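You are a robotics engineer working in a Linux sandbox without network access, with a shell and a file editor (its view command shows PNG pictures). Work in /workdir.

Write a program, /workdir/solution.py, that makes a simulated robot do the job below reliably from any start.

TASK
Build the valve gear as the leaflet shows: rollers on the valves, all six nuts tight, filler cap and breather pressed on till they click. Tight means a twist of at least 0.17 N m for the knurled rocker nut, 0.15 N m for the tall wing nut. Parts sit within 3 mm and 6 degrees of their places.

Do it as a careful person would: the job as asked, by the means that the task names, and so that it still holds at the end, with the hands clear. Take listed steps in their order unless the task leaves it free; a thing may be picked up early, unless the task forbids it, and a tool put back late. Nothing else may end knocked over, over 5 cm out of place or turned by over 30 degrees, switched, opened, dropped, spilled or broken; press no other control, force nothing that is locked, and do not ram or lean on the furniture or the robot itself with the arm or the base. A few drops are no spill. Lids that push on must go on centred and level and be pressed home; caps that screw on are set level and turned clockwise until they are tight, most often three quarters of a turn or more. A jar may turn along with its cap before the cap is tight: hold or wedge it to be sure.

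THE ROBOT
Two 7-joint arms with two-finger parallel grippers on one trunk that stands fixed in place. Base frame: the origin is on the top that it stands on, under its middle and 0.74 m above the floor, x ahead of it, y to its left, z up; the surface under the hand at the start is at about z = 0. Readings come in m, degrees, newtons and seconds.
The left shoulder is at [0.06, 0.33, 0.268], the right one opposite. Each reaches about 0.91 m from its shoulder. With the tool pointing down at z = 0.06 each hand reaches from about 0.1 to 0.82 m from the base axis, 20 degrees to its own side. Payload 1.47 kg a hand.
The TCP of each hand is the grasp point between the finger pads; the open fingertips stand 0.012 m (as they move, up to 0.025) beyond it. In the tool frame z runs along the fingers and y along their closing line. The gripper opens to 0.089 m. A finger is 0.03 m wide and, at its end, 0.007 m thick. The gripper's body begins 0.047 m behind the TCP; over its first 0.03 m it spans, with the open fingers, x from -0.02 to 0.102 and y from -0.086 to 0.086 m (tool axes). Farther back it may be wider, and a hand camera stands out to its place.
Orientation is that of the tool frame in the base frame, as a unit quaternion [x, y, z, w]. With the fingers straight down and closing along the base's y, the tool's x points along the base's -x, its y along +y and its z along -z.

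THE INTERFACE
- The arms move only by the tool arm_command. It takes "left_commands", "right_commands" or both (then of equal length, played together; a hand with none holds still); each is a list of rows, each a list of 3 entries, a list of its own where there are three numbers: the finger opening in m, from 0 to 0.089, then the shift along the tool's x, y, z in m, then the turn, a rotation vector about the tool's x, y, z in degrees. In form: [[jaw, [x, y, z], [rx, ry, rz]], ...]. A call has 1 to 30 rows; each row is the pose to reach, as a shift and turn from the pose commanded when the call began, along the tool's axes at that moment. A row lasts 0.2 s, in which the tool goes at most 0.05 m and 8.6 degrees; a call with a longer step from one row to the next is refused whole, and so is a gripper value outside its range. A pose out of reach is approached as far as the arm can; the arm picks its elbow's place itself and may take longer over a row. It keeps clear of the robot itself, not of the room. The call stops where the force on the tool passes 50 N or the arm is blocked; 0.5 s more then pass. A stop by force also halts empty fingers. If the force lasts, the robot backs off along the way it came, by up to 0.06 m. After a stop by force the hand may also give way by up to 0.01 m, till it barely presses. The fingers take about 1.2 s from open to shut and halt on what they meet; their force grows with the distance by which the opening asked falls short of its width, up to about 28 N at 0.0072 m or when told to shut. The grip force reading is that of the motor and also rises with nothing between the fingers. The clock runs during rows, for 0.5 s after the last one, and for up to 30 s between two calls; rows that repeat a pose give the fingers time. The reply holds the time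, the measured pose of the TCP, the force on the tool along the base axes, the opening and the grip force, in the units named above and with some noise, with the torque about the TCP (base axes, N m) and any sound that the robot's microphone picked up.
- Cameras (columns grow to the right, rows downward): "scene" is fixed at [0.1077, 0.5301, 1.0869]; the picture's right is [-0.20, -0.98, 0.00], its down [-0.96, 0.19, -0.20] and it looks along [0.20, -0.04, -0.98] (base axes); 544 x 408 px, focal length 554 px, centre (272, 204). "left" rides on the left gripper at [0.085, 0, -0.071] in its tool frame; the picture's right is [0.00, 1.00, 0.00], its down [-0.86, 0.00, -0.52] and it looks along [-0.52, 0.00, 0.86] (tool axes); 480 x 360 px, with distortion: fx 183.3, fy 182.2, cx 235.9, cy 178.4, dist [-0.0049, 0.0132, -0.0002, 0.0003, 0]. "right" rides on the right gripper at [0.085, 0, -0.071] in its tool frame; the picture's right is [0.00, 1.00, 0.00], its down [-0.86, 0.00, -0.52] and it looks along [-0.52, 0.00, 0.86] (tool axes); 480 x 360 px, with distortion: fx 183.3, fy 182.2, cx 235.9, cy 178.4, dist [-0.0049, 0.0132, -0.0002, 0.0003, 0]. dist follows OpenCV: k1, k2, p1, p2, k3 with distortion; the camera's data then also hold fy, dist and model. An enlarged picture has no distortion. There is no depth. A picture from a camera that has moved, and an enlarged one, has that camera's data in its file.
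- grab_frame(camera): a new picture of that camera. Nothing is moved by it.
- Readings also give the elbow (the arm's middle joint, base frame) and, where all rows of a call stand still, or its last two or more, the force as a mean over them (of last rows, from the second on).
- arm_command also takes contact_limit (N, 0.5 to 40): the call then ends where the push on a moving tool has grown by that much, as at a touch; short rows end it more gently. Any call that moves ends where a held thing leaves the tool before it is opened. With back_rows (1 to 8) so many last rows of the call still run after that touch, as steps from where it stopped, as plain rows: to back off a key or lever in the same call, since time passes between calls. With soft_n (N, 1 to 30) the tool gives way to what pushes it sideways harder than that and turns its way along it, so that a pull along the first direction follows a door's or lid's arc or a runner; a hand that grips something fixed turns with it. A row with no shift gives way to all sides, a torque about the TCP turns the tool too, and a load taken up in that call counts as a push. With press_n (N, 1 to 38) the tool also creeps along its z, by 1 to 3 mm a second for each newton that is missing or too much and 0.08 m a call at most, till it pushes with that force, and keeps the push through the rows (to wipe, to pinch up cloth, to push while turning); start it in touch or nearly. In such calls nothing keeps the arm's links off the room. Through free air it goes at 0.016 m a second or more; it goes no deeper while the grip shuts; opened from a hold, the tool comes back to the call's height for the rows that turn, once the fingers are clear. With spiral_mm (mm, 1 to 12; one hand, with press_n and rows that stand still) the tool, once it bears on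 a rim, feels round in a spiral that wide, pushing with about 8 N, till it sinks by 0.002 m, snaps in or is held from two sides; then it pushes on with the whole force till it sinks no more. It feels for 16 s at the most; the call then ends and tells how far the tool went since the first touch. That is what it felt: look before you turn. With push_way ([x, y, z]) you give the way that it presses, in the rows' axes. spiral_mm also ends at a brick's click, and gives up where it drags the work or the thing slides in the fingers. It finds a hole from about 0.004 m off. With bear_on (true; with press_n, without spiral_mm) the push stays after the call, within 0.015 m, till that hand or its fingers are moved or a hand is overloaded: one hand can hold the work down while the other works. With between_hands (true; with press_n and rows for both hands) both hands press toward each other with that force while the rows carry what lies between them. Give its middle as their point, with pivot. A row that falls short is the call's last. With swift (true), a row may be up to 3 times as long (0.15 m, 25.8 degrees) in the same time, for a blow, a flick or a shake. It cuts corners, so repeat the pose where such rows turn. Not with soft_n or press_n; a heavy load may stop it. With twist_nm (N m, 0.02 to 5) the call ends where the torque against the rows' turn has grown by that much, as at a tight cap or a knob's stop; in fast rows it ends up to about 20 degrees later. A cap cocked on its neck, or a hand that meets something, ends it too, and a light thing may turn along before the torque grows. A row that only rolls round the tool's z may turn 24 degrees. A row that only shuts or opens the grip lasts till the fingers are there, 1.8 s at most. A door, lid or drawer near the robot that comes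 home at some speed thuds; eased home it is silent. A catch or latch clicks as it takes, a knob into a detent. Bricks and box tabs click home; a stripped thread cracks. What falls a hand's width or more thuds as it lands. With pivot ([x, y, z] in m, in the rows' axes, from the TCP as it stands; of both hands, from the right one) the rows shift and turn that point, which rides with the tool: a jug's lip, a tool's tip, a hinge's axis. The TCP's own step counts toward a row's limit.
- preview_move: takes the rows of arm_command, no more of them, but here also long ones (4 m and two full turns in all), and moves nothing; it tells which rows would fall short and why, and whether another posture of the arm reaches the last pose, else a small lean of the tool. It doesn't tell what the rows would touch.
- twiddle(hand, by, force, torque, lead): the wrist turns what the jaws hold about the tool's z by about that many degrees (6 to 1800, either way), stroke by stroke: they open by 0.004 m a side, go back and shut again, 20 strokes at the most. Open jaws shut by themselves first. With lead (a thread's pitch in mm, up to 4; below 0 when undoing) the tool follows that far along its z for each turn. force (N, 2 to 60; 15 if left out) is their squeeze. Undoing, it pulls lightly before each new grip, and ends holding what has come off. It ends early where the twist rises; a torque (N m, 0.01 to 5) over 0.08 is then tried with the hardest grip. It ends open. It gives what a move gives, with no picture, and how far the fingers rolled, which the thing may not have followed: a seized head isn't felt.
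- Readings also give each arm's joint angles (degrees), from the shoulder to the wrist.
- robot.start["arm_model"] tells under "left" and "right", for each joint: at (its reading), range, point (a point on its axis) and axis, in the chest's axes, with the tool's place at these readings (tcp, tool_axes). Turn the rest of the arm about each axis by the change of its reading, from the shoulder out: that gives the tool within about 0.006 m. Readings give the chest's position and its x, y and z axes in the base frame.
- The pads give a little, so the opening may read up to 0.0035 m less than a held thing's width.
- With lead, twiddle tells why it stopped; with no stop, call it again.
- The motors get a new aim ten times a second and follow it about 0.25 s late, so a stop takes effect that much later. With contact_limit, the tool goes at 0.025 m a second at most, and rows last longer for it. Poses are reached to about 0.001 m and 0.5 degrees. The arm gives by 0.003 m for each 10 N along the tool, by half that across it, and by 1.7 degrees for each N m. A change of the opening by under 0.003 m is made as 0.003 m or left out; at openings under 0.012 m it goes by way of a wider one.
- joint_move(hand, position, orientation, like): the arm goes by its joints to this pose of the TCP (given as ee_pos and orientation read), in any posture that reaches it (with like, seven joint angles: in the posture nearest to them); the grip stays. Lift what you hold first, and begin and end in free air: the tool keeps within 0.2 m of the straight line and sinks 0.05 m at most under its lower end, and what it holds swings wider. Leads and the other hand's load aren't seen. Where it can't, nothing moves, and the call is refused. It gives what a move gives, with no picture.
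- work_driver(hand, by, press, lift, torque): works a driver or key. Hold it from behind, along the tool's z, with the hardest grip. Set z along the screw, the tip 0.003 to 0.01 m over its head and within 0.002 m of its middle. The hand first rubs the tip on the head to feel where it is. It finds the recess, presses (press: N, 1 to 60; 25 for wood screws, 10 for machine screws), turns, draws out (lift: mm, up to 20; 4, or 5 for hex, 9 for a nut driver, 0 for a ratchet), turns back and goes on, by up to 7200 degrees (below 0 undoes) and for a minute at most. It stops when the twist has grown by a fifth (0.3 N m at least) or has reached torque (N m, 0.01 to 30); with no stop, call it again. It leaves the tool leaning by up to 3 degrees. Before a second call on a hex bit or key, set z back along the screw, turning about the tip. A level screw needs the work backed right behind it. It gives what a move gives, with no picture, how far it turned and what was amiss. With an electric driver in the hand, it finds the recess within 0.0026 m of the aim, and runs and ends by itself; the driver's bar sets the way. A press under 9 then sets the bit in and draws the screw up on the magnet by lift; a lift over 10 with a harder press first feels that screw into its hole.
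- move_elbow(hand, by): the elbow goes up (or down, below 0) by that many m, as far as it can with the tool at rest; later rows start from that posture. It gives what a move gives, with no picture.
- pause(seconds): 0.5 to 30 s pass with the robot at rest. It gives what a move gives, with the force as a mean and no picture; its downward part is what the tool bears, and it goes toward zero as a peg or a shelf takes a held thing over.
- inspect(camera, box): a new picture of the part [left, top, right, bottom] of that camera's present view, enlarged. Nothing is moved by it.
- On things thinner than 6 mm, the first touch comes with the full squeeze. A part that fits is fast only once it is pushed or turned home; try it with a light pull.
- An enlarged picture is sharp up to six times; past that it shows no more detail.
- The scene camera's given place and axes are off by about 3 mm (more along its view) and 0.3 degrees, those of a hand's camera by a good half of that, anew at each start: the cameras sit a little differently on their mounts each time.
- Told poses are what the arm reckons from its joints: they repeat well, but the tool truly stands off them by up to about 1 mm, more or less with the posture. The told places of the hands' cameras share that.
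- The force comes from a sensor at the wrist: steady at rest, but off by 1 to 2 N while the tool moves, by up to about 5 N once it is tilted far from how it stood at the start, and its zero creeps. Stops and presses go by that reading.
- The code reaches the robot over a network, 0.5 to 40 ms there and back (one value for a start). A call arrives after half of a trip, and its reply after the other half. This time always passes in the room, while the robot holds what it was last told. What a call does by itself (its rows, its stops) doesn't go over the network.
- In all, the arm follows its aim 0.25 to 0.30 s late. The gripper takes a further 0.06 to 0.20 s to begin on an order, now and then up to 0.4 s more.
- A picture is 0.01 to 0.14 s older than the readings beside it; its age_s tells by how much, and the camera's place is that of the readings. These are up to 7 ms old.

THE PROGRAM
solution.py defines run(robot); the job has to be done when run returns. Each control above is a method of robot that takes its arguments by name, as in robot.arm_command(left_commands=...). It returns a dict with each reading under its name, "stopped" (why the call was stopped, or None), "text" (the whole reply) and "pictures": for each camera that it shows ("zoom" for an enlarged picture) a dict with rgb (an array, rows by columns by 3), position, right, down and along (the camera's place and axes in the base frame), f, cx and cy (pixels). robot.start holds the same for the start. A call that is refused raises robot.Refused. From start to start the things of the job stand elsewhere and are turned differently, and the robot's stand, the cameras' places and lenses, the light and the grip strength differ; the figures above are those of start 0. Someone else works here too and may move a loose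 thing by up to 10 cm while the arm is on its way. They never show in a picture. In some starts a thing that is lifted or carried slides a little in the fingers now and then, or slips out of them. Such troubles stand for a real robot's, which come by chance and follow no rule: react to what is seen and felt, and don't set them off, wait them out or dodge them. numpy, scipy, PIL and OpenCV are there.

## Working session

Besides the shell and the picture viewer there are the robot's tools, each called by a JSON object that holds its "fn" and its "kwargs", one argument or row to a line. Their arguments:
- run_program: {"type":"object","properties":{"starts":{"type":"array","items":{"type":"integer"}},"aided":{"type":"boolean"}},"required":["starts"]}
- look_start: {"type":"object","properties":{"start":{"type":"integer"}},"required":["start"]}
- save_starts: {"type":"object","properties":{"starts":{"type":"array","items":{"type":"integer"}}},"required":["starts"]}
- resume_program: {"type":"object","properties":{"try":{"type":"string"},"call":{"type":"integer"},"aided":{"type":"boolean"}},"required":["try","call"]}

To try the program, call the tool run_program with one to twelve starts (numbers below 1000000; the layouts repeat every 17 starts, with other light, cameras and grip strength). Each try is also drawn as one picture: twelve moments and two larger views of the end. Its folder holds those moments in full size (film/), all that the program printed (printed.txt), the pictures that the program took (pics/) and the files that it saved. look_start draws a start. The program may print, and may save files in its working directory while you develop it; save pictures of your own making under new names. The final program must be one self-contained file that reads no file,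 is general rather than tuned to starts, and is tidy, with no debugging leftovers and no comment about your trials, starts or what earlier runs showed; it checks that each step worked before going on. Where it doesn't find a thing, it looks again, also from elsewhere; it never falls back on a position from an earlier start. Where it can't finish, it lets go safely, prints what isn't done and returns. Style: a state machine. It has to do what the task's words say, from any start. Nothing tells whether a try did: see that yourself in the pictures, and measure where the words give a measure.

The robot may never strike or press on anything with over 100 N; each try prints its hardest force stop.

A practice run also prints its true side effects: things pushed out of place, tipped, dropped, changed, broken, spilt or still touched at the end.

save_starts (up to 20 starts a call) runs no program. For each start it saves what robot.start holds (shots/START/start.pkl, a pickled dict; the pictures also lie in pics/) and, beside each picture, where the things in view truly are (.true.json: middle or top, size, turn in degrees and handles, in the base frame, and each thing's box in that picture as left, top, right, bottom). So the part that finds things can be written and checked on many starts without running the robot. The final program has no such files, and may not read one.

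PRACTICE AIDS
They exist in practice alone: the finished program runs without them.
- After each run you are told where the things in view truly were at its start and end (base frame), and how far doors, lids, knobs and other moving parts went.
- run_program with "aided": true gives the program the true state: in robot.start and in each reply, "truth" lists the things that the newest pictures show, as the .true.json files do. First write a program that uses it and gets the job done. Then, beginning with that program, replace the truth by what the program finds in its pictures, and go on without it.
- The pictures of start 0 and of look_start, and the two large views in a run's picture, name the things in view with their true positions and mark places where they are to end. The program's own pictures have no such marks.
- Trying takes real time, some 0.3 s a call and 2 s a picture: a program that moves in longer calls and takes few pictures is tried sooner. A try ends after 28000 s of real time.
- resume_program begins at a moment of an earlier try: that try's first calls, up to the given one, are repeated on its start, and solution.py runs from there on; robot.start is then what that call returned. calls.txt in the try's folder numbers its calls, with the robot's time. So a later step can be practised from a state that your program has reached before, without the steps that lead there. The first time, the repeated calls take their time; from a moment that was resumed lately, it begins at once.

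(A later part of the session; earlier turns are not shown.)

```bash
cd /workdir && ls runs | tail -8 && wc -l dev/src/*.py && cat dev/lg.sh && cat dev/src/70_job.py
```

```text
015_start10
015_start3
016_start3
017_start0
017_start10
017_start3
018_start10
018_start3
    90 dev/src/10_math.py
    39 dev/src/15_dbg.py
   222 dev/src/20_shapes.py
   160 dev/src/30_tables.py
   253 dev/src/40_vision.py
   101 dev/src/45_bench.py
   212 dev/src/47_search.py
   118 dev/src/50_arm.py
   227 dev/src/55_moves.py
   185 dev/src/60_plan.py
   394 dev/src/70_job.py
  2001 total
#!/bin/bash
# lg.sh RUN FROM TO [width]: the log between two times, without the routine lines
awk -v a=$2 -v b=$3 '/^[0-9]+ cpu/{t=$1} t>=a && t<=b' /workdir/runs/$1/log.txt | grep -v -e '^   spot' -e '^  swing' -e 'CHOOSE' -e ' PLAN ' -e ' FASTEN ' -e ' CHECK ' -e ' MEASURE ' -e ' RECOVER ' -e '^chest' -e '^  true $' | sed 's/stopped in row [0-9]* (left hand): the force on the tool changed by as much as was asked.*/TOUCH/; s/left hand would fall short: row 1 (row 1://' | cut -c1-${4:-210}


# ---------------------------------------------------------------- the job

class State(Enum):
    GET_READY = auto()
    SEARCH = auto()
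    CHOOSE = auto()
    MEASURE = auto()
    PLAN = auto()
    PICK = auto()
    LAY_DOWN = auto()
    FIT = auto()
    FASTEN = auto()
    CHECK = auto()
    RECOVER = auto()
    FINISH = auto()


def corners(shape, T):
    low, high = shape.cloud.min(0), shape.cloud.max(0)
    return carry(T, list(itertools.product(*zip(low, high))))


class Job:
    """The state machine: each state is a method that does its step, checks it and names the next state."""

    def __init__(self, robot):
        self.bench = Bench([Chain(robot.start, side).foot for side in ("left", "right")])
        self.arm, self.idle_arm = Arm(robot, "left", self.bench), Arm(robot, "right", self.bench)
        self.steps = [(kind, seat) for kind in LEAFLET_ORDER for seat in kind.seats]
        self.part = self.stance = self.lost_at = None
        self.to_seat, self.surveys, self.setbacks = True, [], 0

    @property
    def kind(self):
        return self.steps[0][0]

    @property
    def seat(self):
        return self.bench.station @ self.steps[0][1]

    def run(self, state=State.GET_READY):
        while state:
            say(f"{self.arm.reply['t']:.0f} cpu{_time.process_time():.0f} {state.name} {len(self.steps)} {self.part.kind.name if self.part else ''}")  #DBG
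            checkpoint(self, state)  #DBG
            try:
                state = getattr(self, state.name.lower())()
            except Trouble as trouble:
                say('TROUBLE', state.name, trouble)  #DBG
                self.setbacks += 1
                state = None if state is State.FINISH else State.RECOVER if self.setbacks < 14 else State.FINISH
        if self.steps:
            left = Counter(kind.name for kind, _ in self.steps)
            print("Not done:", ", ".join(f"{name} ({count})" for name, count in left.items()))

    # -- finding the station and the parts

    def get_ready(self):
        arm, bench = self.arm, self.bench
        self.idle_arm.travel(shift(0.25, -0.6, 0.36) @ tool_down(150))
        for x, y in ((0.36, 0.3), (0.36, 0.05), (0.36, 0.52), (0.44, 0.2)):
            arm.travel(shift(x, y, 0.42) @ tool_down(180, 20))
            wide = arm.picture()
            bench.station = find_station(wide)
            if bench.station is not None:
                break
        else:
            raise Trouble("the head is not in sight")
        bench.parts = [Part(kind, bench.station @ home) for kind in LEAFLET_ORDER for home in kind.homes]
        spot(wide, bench, [COVERS, GASKETS])
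        views = []
        for yaw in (180, 90, 0, 270):
            views.append(arm.look(corners(HEAD, bench.station), 0.27, 0.0, views[-1:], yaw, at=HEAD))
        bench.station, arm.mount = calibrate(views, bench.station)
        say('calibrated', show(bench.station), (arm.mount[:3, 3] / MM).round(1))  #DBG
        for part, home in zip(bench.parts, (home for kind in LEAFLET_ORDER for home in kind.homes)):
            part.T = bench.station @ home
        return State.SEARCH

    def search(self):
        """Looks the bench over, each time from other places; after the first time, only till nothing is missing."""
        arm, bench, earlier = self.arm, self.bench, list(self.surveys)
        grid = carry(bench.station, box_of_shifts((320, 400, 0), 20) + 0.012 * Z)
        grid = grid[bench.covers(grid) & (grid[:, 0] > -0.02) & (HEAD.solids.at(bench.station).distance(grid) > 0)]
        close = np.linalg.norm(grid[:, None] - grid, axis=2) < 0.13
        urge = np.ones(len(grid))
        if self.lost_at is not None:
            urge += 20 * np.exp(-0.5 * (np.linalg.norm(grid - self.lost_at, axis=1) / 0.07) ** 2)
        bench.mirages = bench.mirages if self.setbacks % 3 != 2 else []
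        while (close @ urge).max() > 2.5 and (not earlier or bench.missing()):
            i = np.argmax((close @ urge) * (1 - 0.5 * np.linalg.norm(grid - arm.T[:3, 3], axis=1)))
            targets = grid[close[i] & (urge > 0)]
            urge[close[i]] = np.maximum(0, urge[close[i]] - 0.35)
            try:
                picture = arm.look(np.vstack([targets, grid[i]]), 0.33, 0.06, earlier[-12:], opening=0.03)
            except Trouble:
                urge[close[i]] = 0
                continue
            self.surveys.append(picture)
            spot(picture, bench, [k for k in LEAFLET_ORDER if k in bench.missing()
                                  or not earlier and k.shape.reach < 0.05 and not k.homes])
            seen = np.ones(len(grid), bool)
            for offset in (0.03 * X, -0.03 * X, 0.03 * Y, -0.03 * Y):
                seen &= picture.inside(picture.project(grid + offset)) & ~picture.hand.hide(grid + offset, picture.eye)
            fixed = bench.solids(*bench.loose())
            urge[seen & ~fixed.hide(grid + 0.015 * Z, picture.eye)] = 0
        self.lost_at = None
        say('known:', *(f'{p.kind.name[-5:]} {(p.centre / MM).round().astype(int).tolist()} {p.clarity:.2f};' for p in bench.loose()))  #DBG
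        if bench.missing() and not earlier:
            return State.SEARCH
        if not bench.loose(self.kind):
            raise Trouble(f"no {self.kind.name} is in sight")
        return State.CHOOSE

    def choose(self):
        if not self.steps:
            return State.FINISH
        parts = self.bench.loose(self.kind)
        if not parts:
            return State.SEARCH
        self.part = min(parts, key=lambda part: part.setbacks - part.measured - part.clarity)
        self.to_seat = True
        return State.MEASURE

    def measure(self):
        """Finds the exact pose of the chosen part, and of the parts beside it."""
        for part in [self.part] + self.bench.neighbours(self.part, 0.03):
            if not part.measured and (part is self.part or not part.kind.homes):
                self.examine(part)
            if self.part not in self.bench.parts:
                return State.CHOOSE
        return State.PLAN

    def examine(self, part):
        """Fits a part to close pictures from several sides; if it is not there, it is struck off."""
        arm, bench, kind, shape = self.arm, self.bench, part.kind, part.shape
        others, pictures = bench.solids(part), []

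        def look():
            pictures.append(arm.look(corners(shape, part.T), 0.17 + 1.2 * shape.reach, 0.015, pictures, at=part, opening=0.04))

        look()
        look()
        if kind.homes and tilt_of(part.T) < 20:
            fit = Fit.of(pictures, shape, part.T, stiffness((1, 1, 0.7, 0.2, 0.2, 10)), others)
        else:
            fit = full_fit(pictures, kind, part.centre, bench, others)
        say('  examined', kind.name, [p.name for p in pictures], fit, 'from', show(part.T))  #DBG
        if fit.edges > kind.plain and fit.tint > 0.4:
            part.T, part.measured = tidied(kind, fit.T), True
            if 2 < tilt_of(part.T):
                look()
                fit = polished(pictures, shape, [part.T], bench, others)
                part.T = tidied(kind, fit.T)
                say('  third view', pictures[-1].name, fit)  #DBG
            return
        bench.parts.remove(part)
        self.lost_at = part.centre
        known = len(bench.parts)
        spot(pictures[0], bench, [k for k in LEAFLET_ORDER if k is not kind and k.shape.reach < 0.05 and not k.homes])
        if len(bench.parts) == known:
            bench.mirages.append(part.centre)

    # -- taking a part

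    def plan(self):
        """Chooses a grasp: straight to the seat if one serves, else by way of a free spot, else a neighbour first."""
        arm, bench, part = self.arm, self.bench, self.part
        beside = [other for other in bench.neighbours(part, 0.03) if other.measured]
        on_top = [other for other in beside if lies_on(other, part)]
        if not on_top:
            obstacles = bench.obstacles(part)
            self.stance = plan_fitting(arm, part, self.seat, obstacles) if self.to_seat else None
            if not self.stance:
                self.to_seat, self.stance = False, plan_moving(arm, part, obstacles)
            if self.stance:
                say('  plan', 'seat' if self.to_seat else 'move', show(self.stance.T), 'pitch', self.stance.grasp.pitch, 'open', self.stance.opening, round(self.stance.cost, 1))  #DBG
                return State.PICK
        part.setbacks += 1
        if not beside or part.setbacks > 3:
            raise Trouble(f"no grasp reaches the {part.kind.name}")
        self.part, self.to_seat = (on_top or beside)[0], False
        return State.MEASURE

    def pick(self):
        arm, bench, part, grasp = self.arm, self.bench, self.part, self.stance.grasp
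        part.failed_grasps.append(self.stance.T)
        arm.travel(self.stance.T @ shift(z=-BACK_OFF), [self.stance.T], self.stance.opening)
        picture, others = arm.picture(corners(part.shape, part.T), 0.015), bench.solids(part)
        start = slide([picture], part.shape, part.T, box_of_shifts((2, 2, 0), 1), 0.8, others)
        fit = Fit.of([picture], part.shape, start, stiffness((1.5, 1.5, 0.3, 0.1, 0.1, 1.5)), others, prior=part.T)
        say('  pre-grasp', picture.name, fit, ((fit.T[:3, 3] - part.T[:3, 3]) / MM).round(1))  #DBG
        part.measured = False
        if fit.edges < part.kind.plain - 0.1:
            part.failed_grasps.pop()
            raise Trouble(f"the {part.kind.name} is no longer where it was")
        part.T = fit.T
        tool = part.T @ grasp.G
        arm.go(tool @ shift(z=-0.025))
        arm.feel(tool, 5, 0.003)
        if arm.off(tool) > 0.003:
            raise Trouble(f"the fingers were stopped {arm.off(tool):.3f} m short of the {part.kind.name}")
        arm.jaw(0.0)
        say('  gripped', arm.width, arm.force, ((arm.T[:3, 3] - tool[:3, 3]) / MM).round(1))  #DBG
        if not grasp.width - 0.0045 < arm.width < grasp.width + 0.003:
            raise Trouble(f"the fingers did not close on the {part.kind.name}")
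        hold = inverse(arm.T) @ part.T
        hold[1, 3] = inverse(grasp.G)[1, 3]
        arm.load, arm.hold, arm.held_width = part, hold, arm.width
        part.failed_grasps.pop()
        if arm.feel(shift(z=0.03) @ arm.aim, 12, 0.004):
            raise Trouble(f"the {part.kind.name} did not come up")
        arm.go(shift(z=0.025) @ arm.aim)
        self.measure_hold()
        return State.FIT if self.to_seat else State.LAY_DOWN

    def measure_hold(self, margin=0.015):
        """Finds how the part sits in the fingers, which it may have slid in; gives the picture."""
        arm, part = self.arm, self.arm.load
        shape, others = part.shape, self.bench.solids(part)
        if abs(arm.width - arm.held_width) > 0.004:
            raise Trouble(f"the {part.kind.name} has slipped")
        picture = arm.picture(corners(shape, part.T), margin)
        fit = Fit.of([picture], shape, part.T, stiffness((0.6, 0.2, 0.3, 0.2, 0.2, 0.5), arm.T), others)
        poses = [about_centre(shape, part.T, arm.T[:3, 1] * a) for a in (0, -6, 6, -14, 14, -25, 25, -40, 40)]
        poses = best_shifts([picture], shape, poses, box_of_shifts((12, 0, 12), 1.5, arm.T), 1.2, others, 2)
        slid = best_of(Fit.of([picture], shape, T, stiffness((4, 0.4, 4, 1, 8, 2), arm.T), others) for T in poses)
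        say('  true', true_of(picture, part))  #DBG
        say('  hold', picture.name, *(f'{f} {((inverse(arm.T) @ f.T - arm.hold)[:3, 3] / MM).round(1)} {spin_of(inverse(arm.T) @ f.T @ inverse(arm.hold)).round(1)}' for f in (fit, slid)))  #DBG
        fit = slid if slid.edges > fit.edges + 0.25 and slid.merit > fit.merit else fit
        if fit.edges < part.kind.plain - 0.2:
            raise Trouble(f"the {part.kind.name} does not show in the fingers")
        arm.hold, part.T = inverse(arm.T) @ fit.T, fit.T
        return picture

    def let_go(self, opening, rise=0.05):
        self.arm.load = None
        self.arm.jaw(opening)
        self.arm.go(shift(z=rise) @ self.arm.aim, step=0.015)

    def lay_down(self):
        """Lays the part on a free spot, upright if the hold allows."""
        arm, part = self.arm, self.arm.load
        spots, obstacles = free_spots(self.bench, part, part.centre), self.bench.obstacles(part)
        for rests in ([UPRIGHT], [ON_SIDE, OTHER_SIDE], [OVERTURNED]):
            found = at_rest(arm, part, inverse(arm.hold), arm.width, rests, spots, obstacles)
            if found:
                break
        else:
            raise Trouble(f"there is no place to lay the {part.kind.name}")
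        arm.travel(shift(z=0.04) @ found.T, [found.T])
        arm.go(shift(z=0.01) @ found.T)
        arm.feel(shift(z=-0.002) @ found.T, 3, 0.001)
        say('  laid', show(part.T), arm.force)  #DBG
        part.failed_grasps = []
        self.let_go(found.opening)
        self.setbacks += 0.5
        return State.CHOOSE

    # -- fitting a part

    def fit(self):
        """Lines the part up over its seat by sight and lowers it until it bears."""
        arm, bench, part, kind = self.arm, self.bench, self.part, self.kind
        self.stance = at_seat(arm, kind, self.seat, inverse(arm.hold), arm.width, bench.obstacles(part))
        if not self.stance:
            return State.LAY_DOWN
        path = seat_path(kind, self.stance.T)
        arm.travel(path[0], path[1:])
        seat = self.seat
        for attempt in range(4):
            seat = self.line_up(seat)
            target = shift(z=kind.fall or -0.002) @ seat @ inverse(arm.hold)
            arm.feel(target, 6)
            height = part.T[2, 3] - seat[2, 3]
            say(f'  lowered {attempt} to {height / MM:.1f}', arm.force, arm.reply['left_torque'], arm.reply['stopped'])  #DBG
            wanted = kind.entry - 0.002 if kind.fastening else kind.fall + 0.002
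            if height > wanted and not kind.fall:
                arm.rows([(0.0, (0, 0, 0), (0, 0, 0))] * 2, press_n=8, spiral_mm=3, push_way=(-arm.T[2, :3]).tolist())
                height = part.T[2, 3] - seat[2, 3]
                say(f'  spiral to {height / MM:.1f}', arm.reply['text'][-200:])  #DBG
            if height < wanted:
                return State.FASTEN
            arm.go(shift(z=kind.entry + 0.006 - height) @ arm.aim, step=0.01)
        raise Trouble(f"the {kind.name} does not go home")

    def line_up(self, seat):
        """Brings the part just above its seat, measuring both in one picture; gives the seat as seen from there."""
        arm, bench, part, kind = self.arm, self.bench, self.part, self.kind
        over = shift(z=kind.entry + 0.005)
        for _ in range(4):
            seat = nearest_likeness(kind, seat, part.T)
            tool = over @ seat @ inverse(arm.hold)
            arm.go(pose((*tool[:2, 3], max(tool[2, 3], arm.T[2, 3])), tool[:3, :3]), step=0.02)
            if arm.off(tool) > 0.003 and arm.feel(tool, 4, 0.004):
                arm.go(shift(z=0.01) @ arm.aim)
            picture = self.measure_hold(0.04)
            head = Fit.of([picture], HEAD, bench.station, stiffness((1.5, 1.5, 0.5, 0.15, 0.15, 0.2)), bench.solids(HEAD))
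            seat = nearest_likeness(kind, head.T @ self.steps[0][1], part.T)
            error = np.abs(corners(part.shape, over @ seat) - corners(part.shape, part.T))[:, :2].max()
            say('  head', head, ((head.T - bench.station)[:3, 3] / MM).round(1), f'error {error / MM:.1f}')  #DBG
            if error < 0.003:
                arm.go(over @ seat @ inverse(arm.hold))
                return seat
        raise Trouble(f"the {kind.name} cannot be lined up")

    def fasten(self):
        if self.kind.fastening:
            getattr(self, self.kind.fastening)()
        self.let_go(max(self.stance.opening, self.arm.opening), 0.06)
        return State.CHECK

    def twiddle(self):
        arm = self.arm
        arm.load = None
        for _ in range(6):
            reply = arm.call("twiddle", hand=arm.side, by=1800, lead=1.25, torque=self.kind.torque + 0.05)
            arm.opening = arm.width
            say('  twiddle', show(arm.T), reply.get('fingers rolled'), reply['stopped'])  #DBG
            if reply["stopped"]:
                break
        self.part.T = pose(self.seat[:3, 3], self.part.T[:3, :3])
        self.part.T[2, 3] = (arm.T @ arm.hold)[2, 3]

    def strokes(self):
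        arm, part = self.arm, self.part
        for stroke in range(24):
            start = arm.aim
            reply = arm.rows([(0.0, (0, 0, 0.0005 * k / 9), (0, 0, 19.9 * k)) for k in range(1, 10)], twist_nm=0.1)
            say('  stroke', show(arm.T), f'{(part.T[2, 3] - self.seat[2, 3]) / MM:.1f}', arm.force, reply['left_torque'], reply['stopped'])  #DBG
            if reply["stopped"]:
                for _ in range(6):
                    reply = arm.rows([(0.0, (0, 0, 0), (0, 0, 1.0 * k)) for k in range(1, 5)] + [(0.0, (0, 0, 0), (0, 0, 4))] * 2)
                    say('   nip', show(arm.T), reply['left_torque'], reply['stopped'])  #DBG
                    if abs(reply['left_torque'][2]) > 0.2:
                        break
                arm.load = None
                return
            arm.load = None
            arm.jaw(0.02)
            arm.rows([(0.02, (0, 0, -0.02), (0, 0, 0))] + [(0.02, (0, 0, -0.02), (0, 0, -19.9 * k)) for k in range(1, 10)])
            arm.go(start @ shift(z=0.0005))
            arm.jaw(0.0)
            arm.load = part

    def press(self):
        arm = self.arm
        for force in (15, 25, 35):
            reply = arm.rows([(0.0, (0, 0, 0), (0, 0, 0))] * 6, press_n=force)
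            say('  press', force, f'{(self.part.T[2, 3] - self.seat[2, 3]) / MM:.1f}', arm.force, reply['text'][-160:].replace('\n', ' | '), list(reply))  #DBG
            if "click" in reply["text"]:
                break

    def check(self):
        """Looks whether the part, now let go, sits in its place."""
        arm, part, kind = self.arm, self.part, self.kind
        seat = nearest_likeness(kind, self.seat, part.T)
        picture, others = arm.picture(corners(part.shape, seat), 0.02), self.bench.solids(part)
        fit = Fit.of([picture], part.shape, seat, stiffness((1, 1, 2, 2, 2, 4)), others)
        say('  check', picture.name, fit, ((fit.T - seat)[:3, 3] / MM).round(1), spin_of(fit.T @ inverse(seat)).round(1))  #DBG
        part.T, part.fitted = seat, True
        self.steps.pop(0)
        self.setbacks = 0
        return State.CHOOSE

    # -- when a step has failed

    def recover(self):
        arm, bench, part = self.arm, self.bench, self.arm.load
        if bench.station is None:
            return State.GET_READY
        if part and abs(arm.width - arm.held_width) < 0.004:
            part.setbacks += 1
            arm.go(shift(z=0.04) @ arm.aim, step=0.01)
            return State.FIT if self.to_seat and part.setbacks % 3 else State.LAY_DOWN
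        if part:
            arm.load, self.lost_at = None, part.centre * (1, 1, 0)
            bench.parts.remove(part)
        elif self.part:
            self.part.setbacks += 0.5
        if arm.T[2, 3] < 0.16:
            arm.jaw(max(arm.opening, self.stance.opening if self.stance else 0))
            arm.go(arm.aim @ shift(z=-0.04), step=0.015)
        return State.CHOOSE

    def finish(self):
        arm = self.arm
        arm.go(raised(arm.aim, 0.25))
        return None


def run(robot):
    Job(robot).run()
```

```bash
cd /workdir && cat dev/src/10_math.py dev/src/15_dbg.py dev/src/20_shapes.py dev/src/30_tables.py
```

```text
"""Builds the valve gear shown on the leaflet.

The hand camera finds every part by fitting its known shape to the edges in the pictures.
A state machine takes the parts in the leaflet's order through: find, pick, fit, fasten, check.
Lengths are in metres and angles in degrees, except in the tables of shapes (millimetres).
"""
import os; os.environ['OPENBLAS_NUM_THREADS'] = '1'  #DBG
import itertools
from collections import Counter
from dataclasses import dataclass, field
from enum import Enum, auto
from functools import cached_property, lru_cache

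import cv2
import numpy as np
from scipy.spatial.transform import Rotation

cv2.setNumThreads(1)
MM = 0.001
X, Y, Z = np.eye(3)


# ---------------------------------------------------------------- poses (4 x 4 matrices)

def pose(place=(0, 0, 0), axes=None):
    T = np.eye(4)
    T[:3, 3] = place
    if axes is not None:
        T[:3, :3] = axes
    return T


def spin(vector):
    """The rotation matrix of a rotation vector in degrees."""
    return Rotation.from_rotvec(vector, degrees=True).as_matrix()


def spin_of(axes):
    return Rotation.from_matrix(axes[:3, :3]).as_rotvec(degrees=True)


def turn(axis, degrees):
    return pose(axes=spin(axis * degrees))


def shift(x=0.0, y=0.0, z=0.0):
    return pose((x, y, z))


def inverse(T):
    return pose(-T[:3, :3].T @ T[:3, 3], T[:3, :3].T)


def carry(T, points):
    return np.asarray(points) @ T[:3, :3].T + T[:3, 3]


def nudge(T, step, about):
    """T after a shift step[:3] and a turn step[3:] (radians) about a point."""
    R = Rotation.from_rotvec(step[3:]).as_matrix()
    return pose(about + step[:3] - R @ about, R) @ T


def unit(v):
    return v / np.maximum(np.linalg.norm(v, axis=-1, keepdims=True), 1e-12)


def span(a, b=0.0):
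    return float(np.linalg.norm(np.subtract(a, b)))


def wrap(degrees):
    return (degrees + 180) % 360 - 180


def yaw_of(T):
    return float(np.degrees(np.arctan2(T[1, 0], T[0, 0])))


def angle(a, b):
    return float(np.degrees(np.arccos(np.clip(unit(a) @ unit(b), -1, 1))))


def tilt_of(T):
    return angle(T[:3, 2], Z)


def tool_down(yaw, pitch=0.0):
    """The tool pointing down with its camera towards yaw; a positive pitch lifts the camera's side."""
    return turn(Z, yaw) @ turn(Y, -pitch) @ turn(X, 180)
import time as _time, os as _os, pickle as _pickle  #DBG
_T0 = _time.time()  #DBG
def say(*a): print(*a, file=open('log.txt', 'a'))  #DBG
def show(T): return f'({T[0,3]*1e3:.1f},{T[1,3]*1e3:.1f},{T[2,3]*1e3:.1f}) yaw {yaw_of(T):.1f} tilt {min(tilt_of(T), 180 - tilt_of(T)):.1f}{"v" if tilt_of(T) > 90 else ""}'  #DBG
def trace(arm, rows, options): open('trace.txt', 'a').write(f"{arm.reply['t']:.1f} {_time.time()-_T0:.0f} {arm.side[0]} n{len(rows)} {options or ''} {show(arm.T)} w{arm.width} F{arm.force.tolist()} T{arm.reply[arm.side+'_torque']} q{np.round(arm.q).astype(int).tolist()} " + ' | '.join(l[:300] for l in arm.reply['text'].split('\n') if not l.startswith(('left', 'right', 'chest', 't:'))) + '\n')  #DBG
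def note_picture(arm, p, reply):  #DBG
    p.name = int(max((f.split('_')[0] for f in _os.listdir('pics')), key=int))  #DBG
    p.truth = reply.get('truth')  #DBG
    open('pictures.txt', 'a').write(repr(dict(n=p.name, t=arm.reply['t'], tool=arm.T.round(5).tolist(), width=arm.width, mount=arm.mount.round(5).tolist(), truth=p.truth)) + '\n')  #DBG
class _Pack(_pickle.Pickler):  #DBG
    def persistent_id(s, o):  #DBG
        if isinstance(o, Kind): return ('kind', LEAFLET_ORDER.index(o))  #DBG
        if isinstance(o, State): return ('state', o.name)  #DBG
        if isinstance(o, Picture): return ('eye', o.T.tolist())  #DBG
        if o is s.robot: return ('robot', 0)  #DBG
        if o is s.shape: return ('shape', 0)  #DBG
    def reducer_override(s, o):  #DBG
        if isinstance(o, type) and o.__name__ in globals() and globals()[o.__name__] is o and o.__module__ == Kind.__module__: return eval, (o.__name__,)  #DBG
        return NotImplemented  #DBG
class _Unpack(_pickle.Unpickler):  #DBG
    def persistent_load(s, i):  #DBG
        if i[0] == 'eye': p = Picture.__new__(Picture); p.T = np.array(i[1]); return p  #DBG
        return LEAFLET_ORDER[i[1]] if i[0] == 'kind' else State[i[1]] if i[0] == 'state' else s.robot if i[0] == 'robot' else Bench(s.feet).robot  #DBG
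    def find_class(s, m, n): return (lambda name: globals()[name]) if n == 'eval' else super().find_class(m, n)  #DBG
def checkpoint(job, state):  #DBG
    import io, zlib; f = io.BytesIO(); p = _Pack(f); p.robot, p.shape = job.arm.robot, job.bench.robot  #DBG
    keep = [(a, a.reply, a.lens) for a in (job.arm, job.idle_arm)]  #DBG
    for a, r, l in keep: a.reply, a.lens = {k: v for k, v in r.items() if k not in ('pictures', 'arm_model', 'truth')}, dict(l, rgb=np.zeros((360, 480, 0), np.uint8))  #DBG
    p.dump((job, state))  #DBG
    for a, r, l in keep: a.reply, a.lens = r, l  #DBG
    _pickle.dump(dict(t=job.arm.reply['t'], state=state.name, steps=len(job.steps), feet=job.bench.feet, blob=zlib.compress(f.getvalue())), open('states.pkl', 'ab'))  #DBG
def restore(d, robot=None):  #DBG
    import io, zlib; u = _Unpack(io.BytesIO(zlib.decompress(d['blob']))); u.robot, u.feet = robot, d['feet']  #DBG
    return u.load()  #DBG
def true_of(picture, part):  #DBG
    c = [t for t in picture.truth or [] if part.kind.name.split()[-1] in t['name'].split() and ('guide' in t['name']) == ('guide' in part.kind.name) and ('nut' in t['name']) == ('nut' in part.kind.name)]  #DBG
    if not c: return ''  #DBG
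    t = min(c, key=lambda t: span(t['centre'], part.centre))  #DBG
    return f"{((np.array(t['centre']) - part.centre) / MM).round(1)} yaw {wrap(t['yaw'] + 90 - yaw_of(part.T)):.0f} tilt {t.get('tilt')}/{tilt_of(part.T):.1f}"  #DBG


# ---------------------------------------------------------------- solids and shapes

@dataclass
class Solid:
    """A rounded rectangle drawn out along its own z; a cylinder when the rounding is full."""
    T: np.ndarray
    half: np.ndarray
    radius: float
    colour: str


def block(xs, ys, zs, colour, radius=0.0):
    ends = np.array([xs, ys, zs], float) * MM
    return Solid(pose(ends.mean(1)), np.abs(ends[:, 1] - ends[:, 0]) / 2, radius * MM, colour)


def slab(x, y, length, width, zs, colour, radius=0.0):
    return block((x - length / 2, x + length / 2), (y - width / 2, y + width / 2), zs, colour, radius)


def drum(x, y, diameter, zs, colour):
    return slab(x, y, diameter, diameter, zs, colour, diameter / 2)


def moved(T, solid):
    return Solid(T @ solid.T, solid.half, solid.radius, solid.colour)


class Solids:
    """Many solids as arrays, for distances and lines of sight."""

    def __init__(self, frames, half, radius, opaque):
        self.frames, self.half, self.radius, self.opaque = frames, half, radius, opaque

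    @staticmethod
    def of(solids):
        return Solids(np.array([s.T for s in solids]).reshape(-1, 4, 4),
                      np.array([s.half for s in solids]).reshape(-1, 3),
                      np.array([s.radius for s in solids]), np.array([s.colour != "clear" for s in solids], bool))

    def __add__(self, other):
        return Solids(*(np.concatenate([getattr(self, k), getattr(other, k)])
                        for k in ("frames", "half", "radius", "opaque")))

    def __getitem__(self, which):
        return Solids(self.frames[which], self.half[which], self.radius[which], self.opaque[which])

    def __len__(self):
        return len(self.radius)

    def at(self, T):
        return Solids(T @ self.frames, self.half, self.radius, self.opaque)

    def local(self, points):
        return (points[None] - self.frames[:, None, :3, 3]) @ self.frames[:, :3, :3]

    def distances(self, points):
        """Signed distance from each solid (rows) to each point (columns)."""
        q = np.abs(self.local(points)) - self.half[:, None]
        r = self.radius[:, None]
        u, v, w = q[..., 0] + r, q[..., 1] + r, q[..., 2]
        flat = np.hypot(np.maximum(u, 0), np.maximum(v, 0)) + np.minimum(np.maximum(u, v), 0) - r
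        return np.hypot(np.maximum(flat, 0), np.maximum(w, 0)) + np.minimum(np.maximum(flat, w), 0)

    def distance(self, points):
        if not len(self):
            return np.full(len(points), np.inf)
        return self.distances(points).min(0)

    def near(self, points, within):
        return self[self.distances(np.atleast_2d(points)).min(1) < within] if len(self) else self

    def hide(self, points, eye, own=None):
        """Which points are hidden from the eye; own[i] is a solid that does not count for point i."""
        if not len(self) or not len(points):
            return np.zeros(len(points), bool)
        middle = self.frames[:, :3, 3] - eye
        rays = unit(points - eye)
        along = middle @ rays.T
        close = (middle ** 2).sum(1)[:, None] - along ** 2 < (self.half ** 2).sum(1)[:, None]
        s, p = np.nonzero(close & self.opaque[:, None])
        if own is not None:
            s, p = s[own[p] != s], p[own[p] != s]
        axes = self.frames[s, :3, :3]
        start = np.einsum("ni,nij->nj", points[p] - self.frames[s, :3, 3], axes)
        way = np.einsum("ni,nij->nj", eye - points[p], axes) + 1e-12
        is_round = self.radius[s] > 0.99 * self.half[s, :2].max(1)
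        half = self.half[s] - 0.2 * MM - np.outer(np.where(is_round, 0, 0.2 * self.radius[s]), (1, 1, 0))
        a, b = (-half - start) / way, (half - start) / way
        enter, leave = np.maximum(np.minimum(a, b).max(1), 0), np.minimum(np.maximum(a, b).min(1), 1)
        t = np.clip(-(start * way)[:, :2].sum(1) / (way[:, :2] ** 2).sum(1), enter, leave)
        off_axis = np.linalg.norm((start + t[:, None] * way)[:, :2], axis=1)
        hit = (enter < leave) & (~is_round | (off_axis < half[:, 0]))
        return np.bincount(p[hit], minlength=len(points)) > 0


def outline(solid, step):
    """Points round a solid's cross-section, about a step apart, and the outward normals there."""
    a, b = solid.half[:2] - solid.radius
    points, normals = [], []
    for k, (sx, sy) in enumerate(((1, 1), (-1, 1), (-1, -1), (1, -1))):
        n = int(np.ceil(np.pi / 2 * solid.radius / step))
        for t in (k + (np.arange(n) + 0.5) / max(n, 1)) * np.pi / 2:
            normals.append(np.array([np.cos(t), np.sin(t), 0]))
            points.append(np.array([sx * a, sy * b, 0]) + solid.radius * normals[-1])
        normal = np.round(spin(Z * 90 * (k + 1)) @ X)
        length = 2 * (b if k % 2 else a)
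        n = int(round(length / step))
        for t in (np.arange(n) + 0.5) / max(n, 1):
            normals.append(normal)
            points.append(np.array([sx * a, sy * b, 0]) + solid.radius * normal + t * length * np.cross(Z, normal))
    return np.array(points), np.array(normals)


def spread(half, step):
    n = max(1, int(round(2 * half / step)))
    return ((np.arange(n) + 0.5) / n * 2 - 1) * half


class Shape:
    """Solids and the rims of their holes, sampled into edge points and skin points.

    holes: (x, y, z, diameter, +1 or -1 for the way that the face looks), in millimetres.
    """

    def __init__(self, solids, holes=(), step=1.5):
        self.list, self.solids, self.step = solids, Solids.of(solids), step * MM
        self.holes = np.array(holes, float).reshape(-1, 5) * (MM, MM, MM, MM, 1)

    @cached_property
    def edges(self):
        """Rows of: point, tangent, the normals of the two faces that meet there, is-smooth, solid's index."""
        rows = []

        def add(T, point, tangent, one, other, smooth, index):
            parts = np.broadcast_arrays(point, tangent, one, other)
            rows.append(np.column_stack([carry(T, parts[0])] + [v @ T[:3, :3].T for v in parts[1:]]
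                                        + [np.tile((smooth, index), (len(parts[0]), 1))]))

        for i, s in enumerate(self.list):
            if s.colour == "clear":
                continue
            points, normals = outline(s, self.step)
            for side in (-1, 1):
                add(s.T, points + side * s.half[2] * Z, np.cross(Z, normals), normals, side * Z, 0, i)
            heights = np.outer(spread(s.half[2], self.step), Z)
            facet = 10 if s.radius else 90
            for t in np.arange(facet / 2, 360, facet):
                normal, one, other = (spin(Z * (t + d)) @ X for d in (0, -facet / 2, facet / 2))
                foot = np.sign(normal) * (s.half - s.radius) + s.radius * normal
                add(s.T, foot * (1, 1, 0) + heights, Z, one, other, s.radius > 0, i)
        for x, y, z, diameter, side in self.holes:
            points, normals = outline(drum(0, 0, diameter / MM, (0, 0), ""), 0.4 * self.step)
            add(shift(x, y, z), points, np.cross(Z, normals), side * Z, side * Z, 0, -1)
        rows = np.vstack(rows)
        point, one, other = rows[:, :3], rows[:, 6:9], rows[:, 9:12]
        buried = self.solids.distance(point) < -0.1 * MM
        flush = np.zeros(len(rows), bool)
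        for a, b in ((one, other), (other, one)):
            flush |= ((self.solids.distance(point + 0.2 * MM * (a - b)) < 0) & (rows[:, 13] >= 0)
                      & (self.solids.distance(point + 0.2 * MM * (a + b)) > 0) & (rows[:, 12] == 0)
                      & (self.solids.distance(point + 0.2 * MM * (b - a)) > 0))
        return rows[~buried & ~flush]

    @cached_property
    def skin(self):
        """Points on the outer surface, their normals, colours and solids' indices."""
        points, normals, owners = [], [], []
        step = 1.4 * self.step
        for i, s in enumerate(self.list):
            rim, out = outline(s, step)
            grid = np.array([(x, y, 0) for x in spread(s.half[0], step) for y in spread(s.half[1], step)])
            grid = grid[self.solids[[i]].distance(carry(s.T, grid)) < 0]
            faces = [(rim + z * Z, out) for z in spread(s.half[2], step)]
            faces += [(grid + side * s.half[2] * Z, np.tile(side * Z, (len(grid), 1))) for side in (-1, 1)]
            for p, n in faces:
                points.append(carry(s.T, p))
                normals.append(n @ s.T[:3, :3].T)
                owners.append(np.full(len(p), i))
        points, normals, owners = np.vstack(points), np.vstack(normals), np.concatenate(owners)
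        keep = self.solids.distance(points + 0.2 * MM * normals) > 0
        for x, y, z, diameter, _ in self.holes:
            keep &= (np.hypot(points[:, 0] - x, points[:, 1] - y) > diameter / 2) | (abs(points[:, 2] - z) > 0.1 * MM)
        colours = np.array([s.colour for s in self.list])[owners]
        return points[keep], normals[keep], colours[keep], owners[keep]

    @cached_property
    def cloud(self):
        """Points all over the surface, corners included, for collision checks."""
        return np.vstack([self.skin[0], self.edges[self.edges[:, 12] == 0, :3]])

    @cached_property
    def centre(self):
        return (self.cloud.min(0) + self.cloud.max(0)) / 2

    @cached_property
    def reach(self):
        return float(np.linalg.norm(self.cloud - self.centre, axis=1).max())

    def edges_seen(self, T, eye, others=None):
        """Points and tangents of the edges that an eye sees when the shape is at T."""
        e, own_eye = self.edges, carry(inverse(T), eye)
        sight = own_eye - e[:, :3]
        one, other = (e[:, 6:9] * sight).sum(1) > 0, (e[:, 9:12] * sight).sum(1) > 0
        e = e[np.where(e[:, 12] > 0, one != other, one | other)]
        e = e[~self.solids.hide(e[:, :3], own_eye, e[:, 13])]
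        points, tangents = carry(T, e[:, :3]), e[:, 3:6] @ T[:3, :3].T
        seen = ~others.hide(points, eye) if others is not None else slice(None)
        return points[seen], tangents[seen]

    def skin_seen(self, T, eye, others=None):
        """Points, colours and weights (the share of their area that faces the eye) of the skin in view."""
        points, normals, colours, owners = self.skin
        own_eye = carry(inverse(T), eye)
        facing = (normals * unit(own_eye - points)).sum(1)
        seen = np.nonzero((facing > 0.15) & (colours != "clear"))[0]
        seen = seen[~self.solids.hide(points[seen], own_eye, owners[seen])]
        if others is not None:
            seen = seen[~others.hide(carry(T, points[seen]), eye)]
        return carry(T, points[seen]), colours[seen], facing[seen]


# ---------------------------------------------------------------- the things of the job (millimetres)
# A part's frame has its origin in the middle of its underside and z up as it is fitted.
# The station's frame is the head's: on the bench under its middle, the pushrods towards +x.

VALVES = (-60, -20, 20, 60)
END_STUDS = (-96, 96)

ROD = Shape([drum(0, 0, 7.8, (0, 69), "steel")])
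GUIDE = Shape([slab(0, 0, 16, 58, (0, 10), "cream", 4.2)],
              [(0, y, z, 9, side) for y in (-20, 20) for z, side in ((0, -1), (10, 1))])
ROCKER = Shape([block((-21, 30.5), (-7.5, 7.5), (6.2, 16), "gold", 2.5),
                *(block((-9.5, 9.5), (s * 7.5, s * 10.2), (0, 16), "gold") for s in (-1, 1)),
                *(block((-29.5, -21), (s * 4.5, s * 7.5), (6.8, 15.3), "gold") for s in (-1, 1)),
                moved(shift(-25 * MM, 0, 11 * MM) @ turn(X, 90), drum(0, 0, 10, (-4.3, 4.3), "steel")),
                drum(25, 0, 8.2, (16, 19), "black")],
               [(0, 0, 16, 8.6, 1), (0, 0, 6.2, 8.6, -1)])
NUT = Shape([drum(0, 0, 22, (4, 14.8), "black"), drum(0, 0, 13.5, (0, 4), "black")],
            [(0, 0, 14.8, 9.3, 1), (0, 0, 0, 9, -1)], 1.2)
GASKET = Shape([*(block((s * 38.8, s * 47), (-76, 76), (0, 4), "cork") for s in (-1, 1)),
                *(block((-47, 47), (s * 76, s * 106), (0, 4), "cork") for s in (-1, 1))],
               [(0, y, z, 7, side) for y in END_STUDS for z, side in ((0, -1), (4, 1))], 2.5)
COVER = Shape([*(block((-47, 47), (s * 76.3, s * 106), (0, 4.4), "red") for s in (-1, 1)),
               *(block((s * 39.5, s * 47), (-76.3, 76.3), (0, 4.4), "red") for s in (-1, 1)),
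               slab(0, 0, 84, 158, (5, 62), "clear"),
               *(block((s * 38, s * 43), (-79.8, 79.8), (59, 61.3), "red") for s in (-1, 1)),
               *(block((-38, 38), (s * 74.5, s * 79.8), (59, 61.3), "red") for s in (-1, 1)),
               drum(0, 0, 27.6, (63, 84.3), "red"),
               drum(0, -52, 19.7, (62, 64), "red"), drum(0, -52, 11.6, (64, 74.2), "red")],
              [(0, y, 4.4, 7, 1) for y in END_STUDS] + [(0, 0, 84.3, 20, 1)], 2.5)
WING_NUT = Shape([drum(0, 0, 14, (0, 22.5), "steel"), drum(0, 0, 9.8, (22.5, 65), "steel"),
                  slab(0, 0, 37.5, 7.7, (65, 77), "steel", 2.5)])
CAP = Shape([drum(0, 0, 37.4, (0, 15.5), "yellow")], [(0, 0, 0, 28, -1)])
BREATHER = Shape([drum(0, 0, 17.5, (0, 11), "black"), drum(0, 0, 24, (11, 29), "blue"),
                  drum(0, 0, 24, (29, 33), "cream")])

HEAD = Shape([slab(0, 0, 125, 233, (0, 5.5), "dark", 6), slab(0, 0, 96, 214, (5.5, 42.5), "dark", 8),
              slab(0, 0, 96, 214, (42.5, 50), "cream", 8),
              *(slab(0, y, 14.7, 14.7, (50, 83.8), "steel") for y in VALVES),
              *(drum(0, y, 8, (83.8, 106), "steel") for y in VALVES),
              *(drum(-25, y, 19.3, (50, 77), "blue") for y in VALVES),
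              *(drum(-25, y, 21, (77, 79), "black") for y in VALVES),
              *(drum(-25, y, 6.5, (79, 83.2), "steel") for y in VALVES),
              *(drum(0, y, 5.6, (50, 74.3), "steel") for y in END_STUDS)],
             [(25, y, 50, 8.4, 1) for y in VALVES], 2.5)
HOLDER = Shape([slab(0, -222, 124, 156, (0, 22), "dark", 4)], step=3)
TRAY = Shape([slab(5.5, 221.7, 139, 155.5, (0, 4), "dark", 4),
              *(slab(37.2, 222 + y, 53.7, 14.2, (4, 13.7), "cream") for y in VALVES),
              *(drum(37.2, 222 + y, 6.2, (13.7, 21), "steel") for y in VALVES),
              *(drum(-34, 222 + y, 6.2, (4, 11), "steel") for y in VALVES)], step=2.5)
RACK = Shape([slab(160.2, 185, 107.5, 223.5, (0, 4), "dark", 4),
              *(slab(160.2, 186 + y, 104.5, 10.5, (4, 11.5), "cream") for y in (-86, 86)),
              *(drum(160.2, 186 + y, 5.2, (4, 18), "steel") for y in END_STUDS)], step=2.5)
STATION = Shape(HEAD.list + HOLDER.list + TRAY.list, step=4)
LEAFLET = Shape([moved(shift(0.245, 0, 0) @ turn(Y, 25), block((0, 6), (-210, 210), (0, 310), "cream"))], step=10)


@dataclass
class Grip:
    """Where the pads can pinch a part (mm): the middle of the closing line, the width there, the headings
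    of the tool in the part's frame, and how far the fingertips may reach past that line."""
    middle: tuple
    width: float
    headings: tuple
    depths: tuple
    cost: float = 0.0


@dataclass(eq=False)
class Kind:
    """A kind of part and how it is fitted."""
    name: str
    shape: Shape
    tint: str
    seats: list  # where such parts are fitted, in the station's frame
    entry: float  # how high above its seat it meets the rim of its hole or the tip of its stud
    grips: list
    rests: list  # the ways it can lie
    leans: tuple  # by how many degrees it may lean on something
    twins: tuple = ()  # turns that leave it as it was
    is_round: bool = False
    homes: list = field(default_factory=list)  # where such parts stand ready, if they have a stand
    slant: float = 0.0  # how far the tool may lean from the part's axis while fitting it
    fall: float = 0.0  # how far above its seat the fingers have to let go
    leeway: float = MM  # the gap that the open fingers keep from other things at the seat
    plain: float = 0.5  # the share of its edges that show when it is there
    fastening: str = ""
    torque: float = 0.0


def places(x, ys, z):
    return [shift(x * MM, y * MM, z * MM) for y in ys]


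UPRIGHT, ON_SIDE, OTHER_SIDE, OVERTURNED = (turn(X, a) for a in (0, 90, -90, 180))
HALF_TURN = turn(Z, 180)
ANY_WAY, EITHER_WAY = [UPRIGHT, ON_SIDE, OVERTURNED], (HALF_TURN, OVERTURNED, HALF_TURN @ OVERTURNED)
ACROSS_Y, ACROSS_X, ALL_ROUND = (0, 180), (90, 270), tuple(range(0, 360, 15))

RODS = Kind("pushrod", ROD, "steel", places(25, VALVES, 14.5), 0.0355,
            [Grip((0, 0, 62), 8, ALL_ROUND, (7, 3))], [ON_SIDE], (10,), (OVERTURNED,), True,
            homes=places(36, (-281, -241, -201, -161), 4.5), slant=56, plain=0.35)
GUIDES = Kind("pushrod guide", GUIDE, "cream", places(25, (-40, 40), 50), 0.034,
              [Grip((0, 0, 5), 58, ACROSS_Y, (3, 1)), Grip((0, 0, 5), 16, ACROSS_X, (3, 1), 0.5)],
              [UPRIGHT, turn(Y, 90)], (18,), EITHER_WAY, slant=21)
ROCKERS = Kind("rocker", ROCKER, "gold", places(0, VALVES, 77.8), 0.0232,
               [Grip((0, 0, 10), 21, ACROSS_Y, (6, 3, 1)), Grip((0.5, 0, 11), 60, ACROSS_X, (5, 3), 1.5)],
               ANY_WAY + [OTHER_SIDE], (18,), slant=36)
NUTS = Kind("knurled nut", NUT, "black", places(0, VALVES, 94), 0.013,
            [Grip((0, 0, 9.5), 22, ALL_ROUND, (3.5, 1))], ANY_WAY, (20, 40), is_round=True,
            fastening="twiddle", torque=0.17)
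GASKETS = Kind("gasket", GASKET, "cork", places(0, [0], 50), 0.025,
               [Grip((x, 0, 2), 8, ACROSS_X, (3, 0.8)) for x in (-43, 43)], [UPRIGHT], (5,), EITHER_WAY,
               slant=5, fall=0.013, leeway=-MM)
COVERS = Kind("cover", COVER, "red", places(0, [0], 54), 0.021,
              [Grip((0, 0, 76), 28, ALL_ROUND, (8,))], [UPRIGHT], (5,), slant=11, plain=0.4)
WING_NUTS = Kind("wing nut", WING_NUT, "steel", places(0, END_STUDS, 58.4), 0.0166,
                 [Grip((0, 0, 73), 8, ACROSS_Y, (7,))], [ON_SIDE], (10,), (HALF_TURN,),
                 homes=places(-36, (-276, -166), 22), plain=0.35, fastening="strokes", torque=0.15)
BREATHERS = Kind("breather", BREATHER, "cream", places(0, [-52], 118), 0.011,
                 [Grip((0, 0, 23), 24, ALL_ROUND, (8, 4))], ANY_WAY, (15, 30), is_round=True, fastening="press")
CAPS = Kind("filler cap", CAP, "yellow", places(0, [0], 126), 0.013,
            [Grip((0, 0, 8.5), 37.4, ALL_ROUND, (5, 2))], ANY_WAY, (15,), is_round=True, fastening="press")
LEAFLET_ORDER = (RODS, GUIDES, ROCKERS, NUTS, GASKETS, COVERS, WING_NUTS, BREATHERS, CAPS)


# ---------------------------------------------------------------- the gripper (tool frame)

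CAMERA = pose((0.085, 0, -0.071), spin(Y * -31.2) @ spin(Z * 90))
WIDEST = 0.089


def fingertip(opening):
    """How far the fingertips stand beyond the TCP."""
    return np.sqrt(0.055 ** 2 - (opening / 2 - 0.009) ** 2) - 0.03


def strut(a, b, width, thickness):
    """A link of the gripper between two points (y, z)."""
    (ya, za), (yb, zb) = a, b
    lean = np.degrees(np.arctan2(ya - yb, zb - za))
    return moved(shift(0, ya * MM, za * MM) @ turn(X, lean),
                 slab(0, 0, width, thickness, (-4, span(a, b) + 4), "black"))


@lru_cache(maxsize=None)
def gripper(opening_mm, shut_to_mm=None):
    """The gripper's solids; with shut_to_mm, all that its fingers sweep while they shut that far."""
    half, inner = opening_mm / 2, (opening_mm if shut_to_mm is None else shut_to_mm) / 2
    tip = fingertip(2 * inner * MM) / MM
    solids = [block((-24, 35), (-54, 54), (-150, -46), "steel"), block((-58, -24), (-35, 35), (-150, -78), "black"),
              drum(0, 0, 90, (-290, -150), "steel"), block((66, 103), (-20, 20), (-112, -54), "clear"),
              block((35, 70), (-20, 20), (-150, -95), "clear")]
    for s in (-1, 1):
        solids += [block((-15, 15), (s * inner, s * (half + 7)), (tip - 38, tip), "black"),
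                   block((-8, 8), (s * (half + 7), s * (half + 13.5)), (tip - 45, tip - 10), "black"),
                   strut((s * (half + 8), tip - 44), (s * (half + 44), tip - 68), 22, 16),
                   strut((s * (half + 8), tip - 44), (s * 20, -68), 26, 12)]
    return Solids.of(solids)
```

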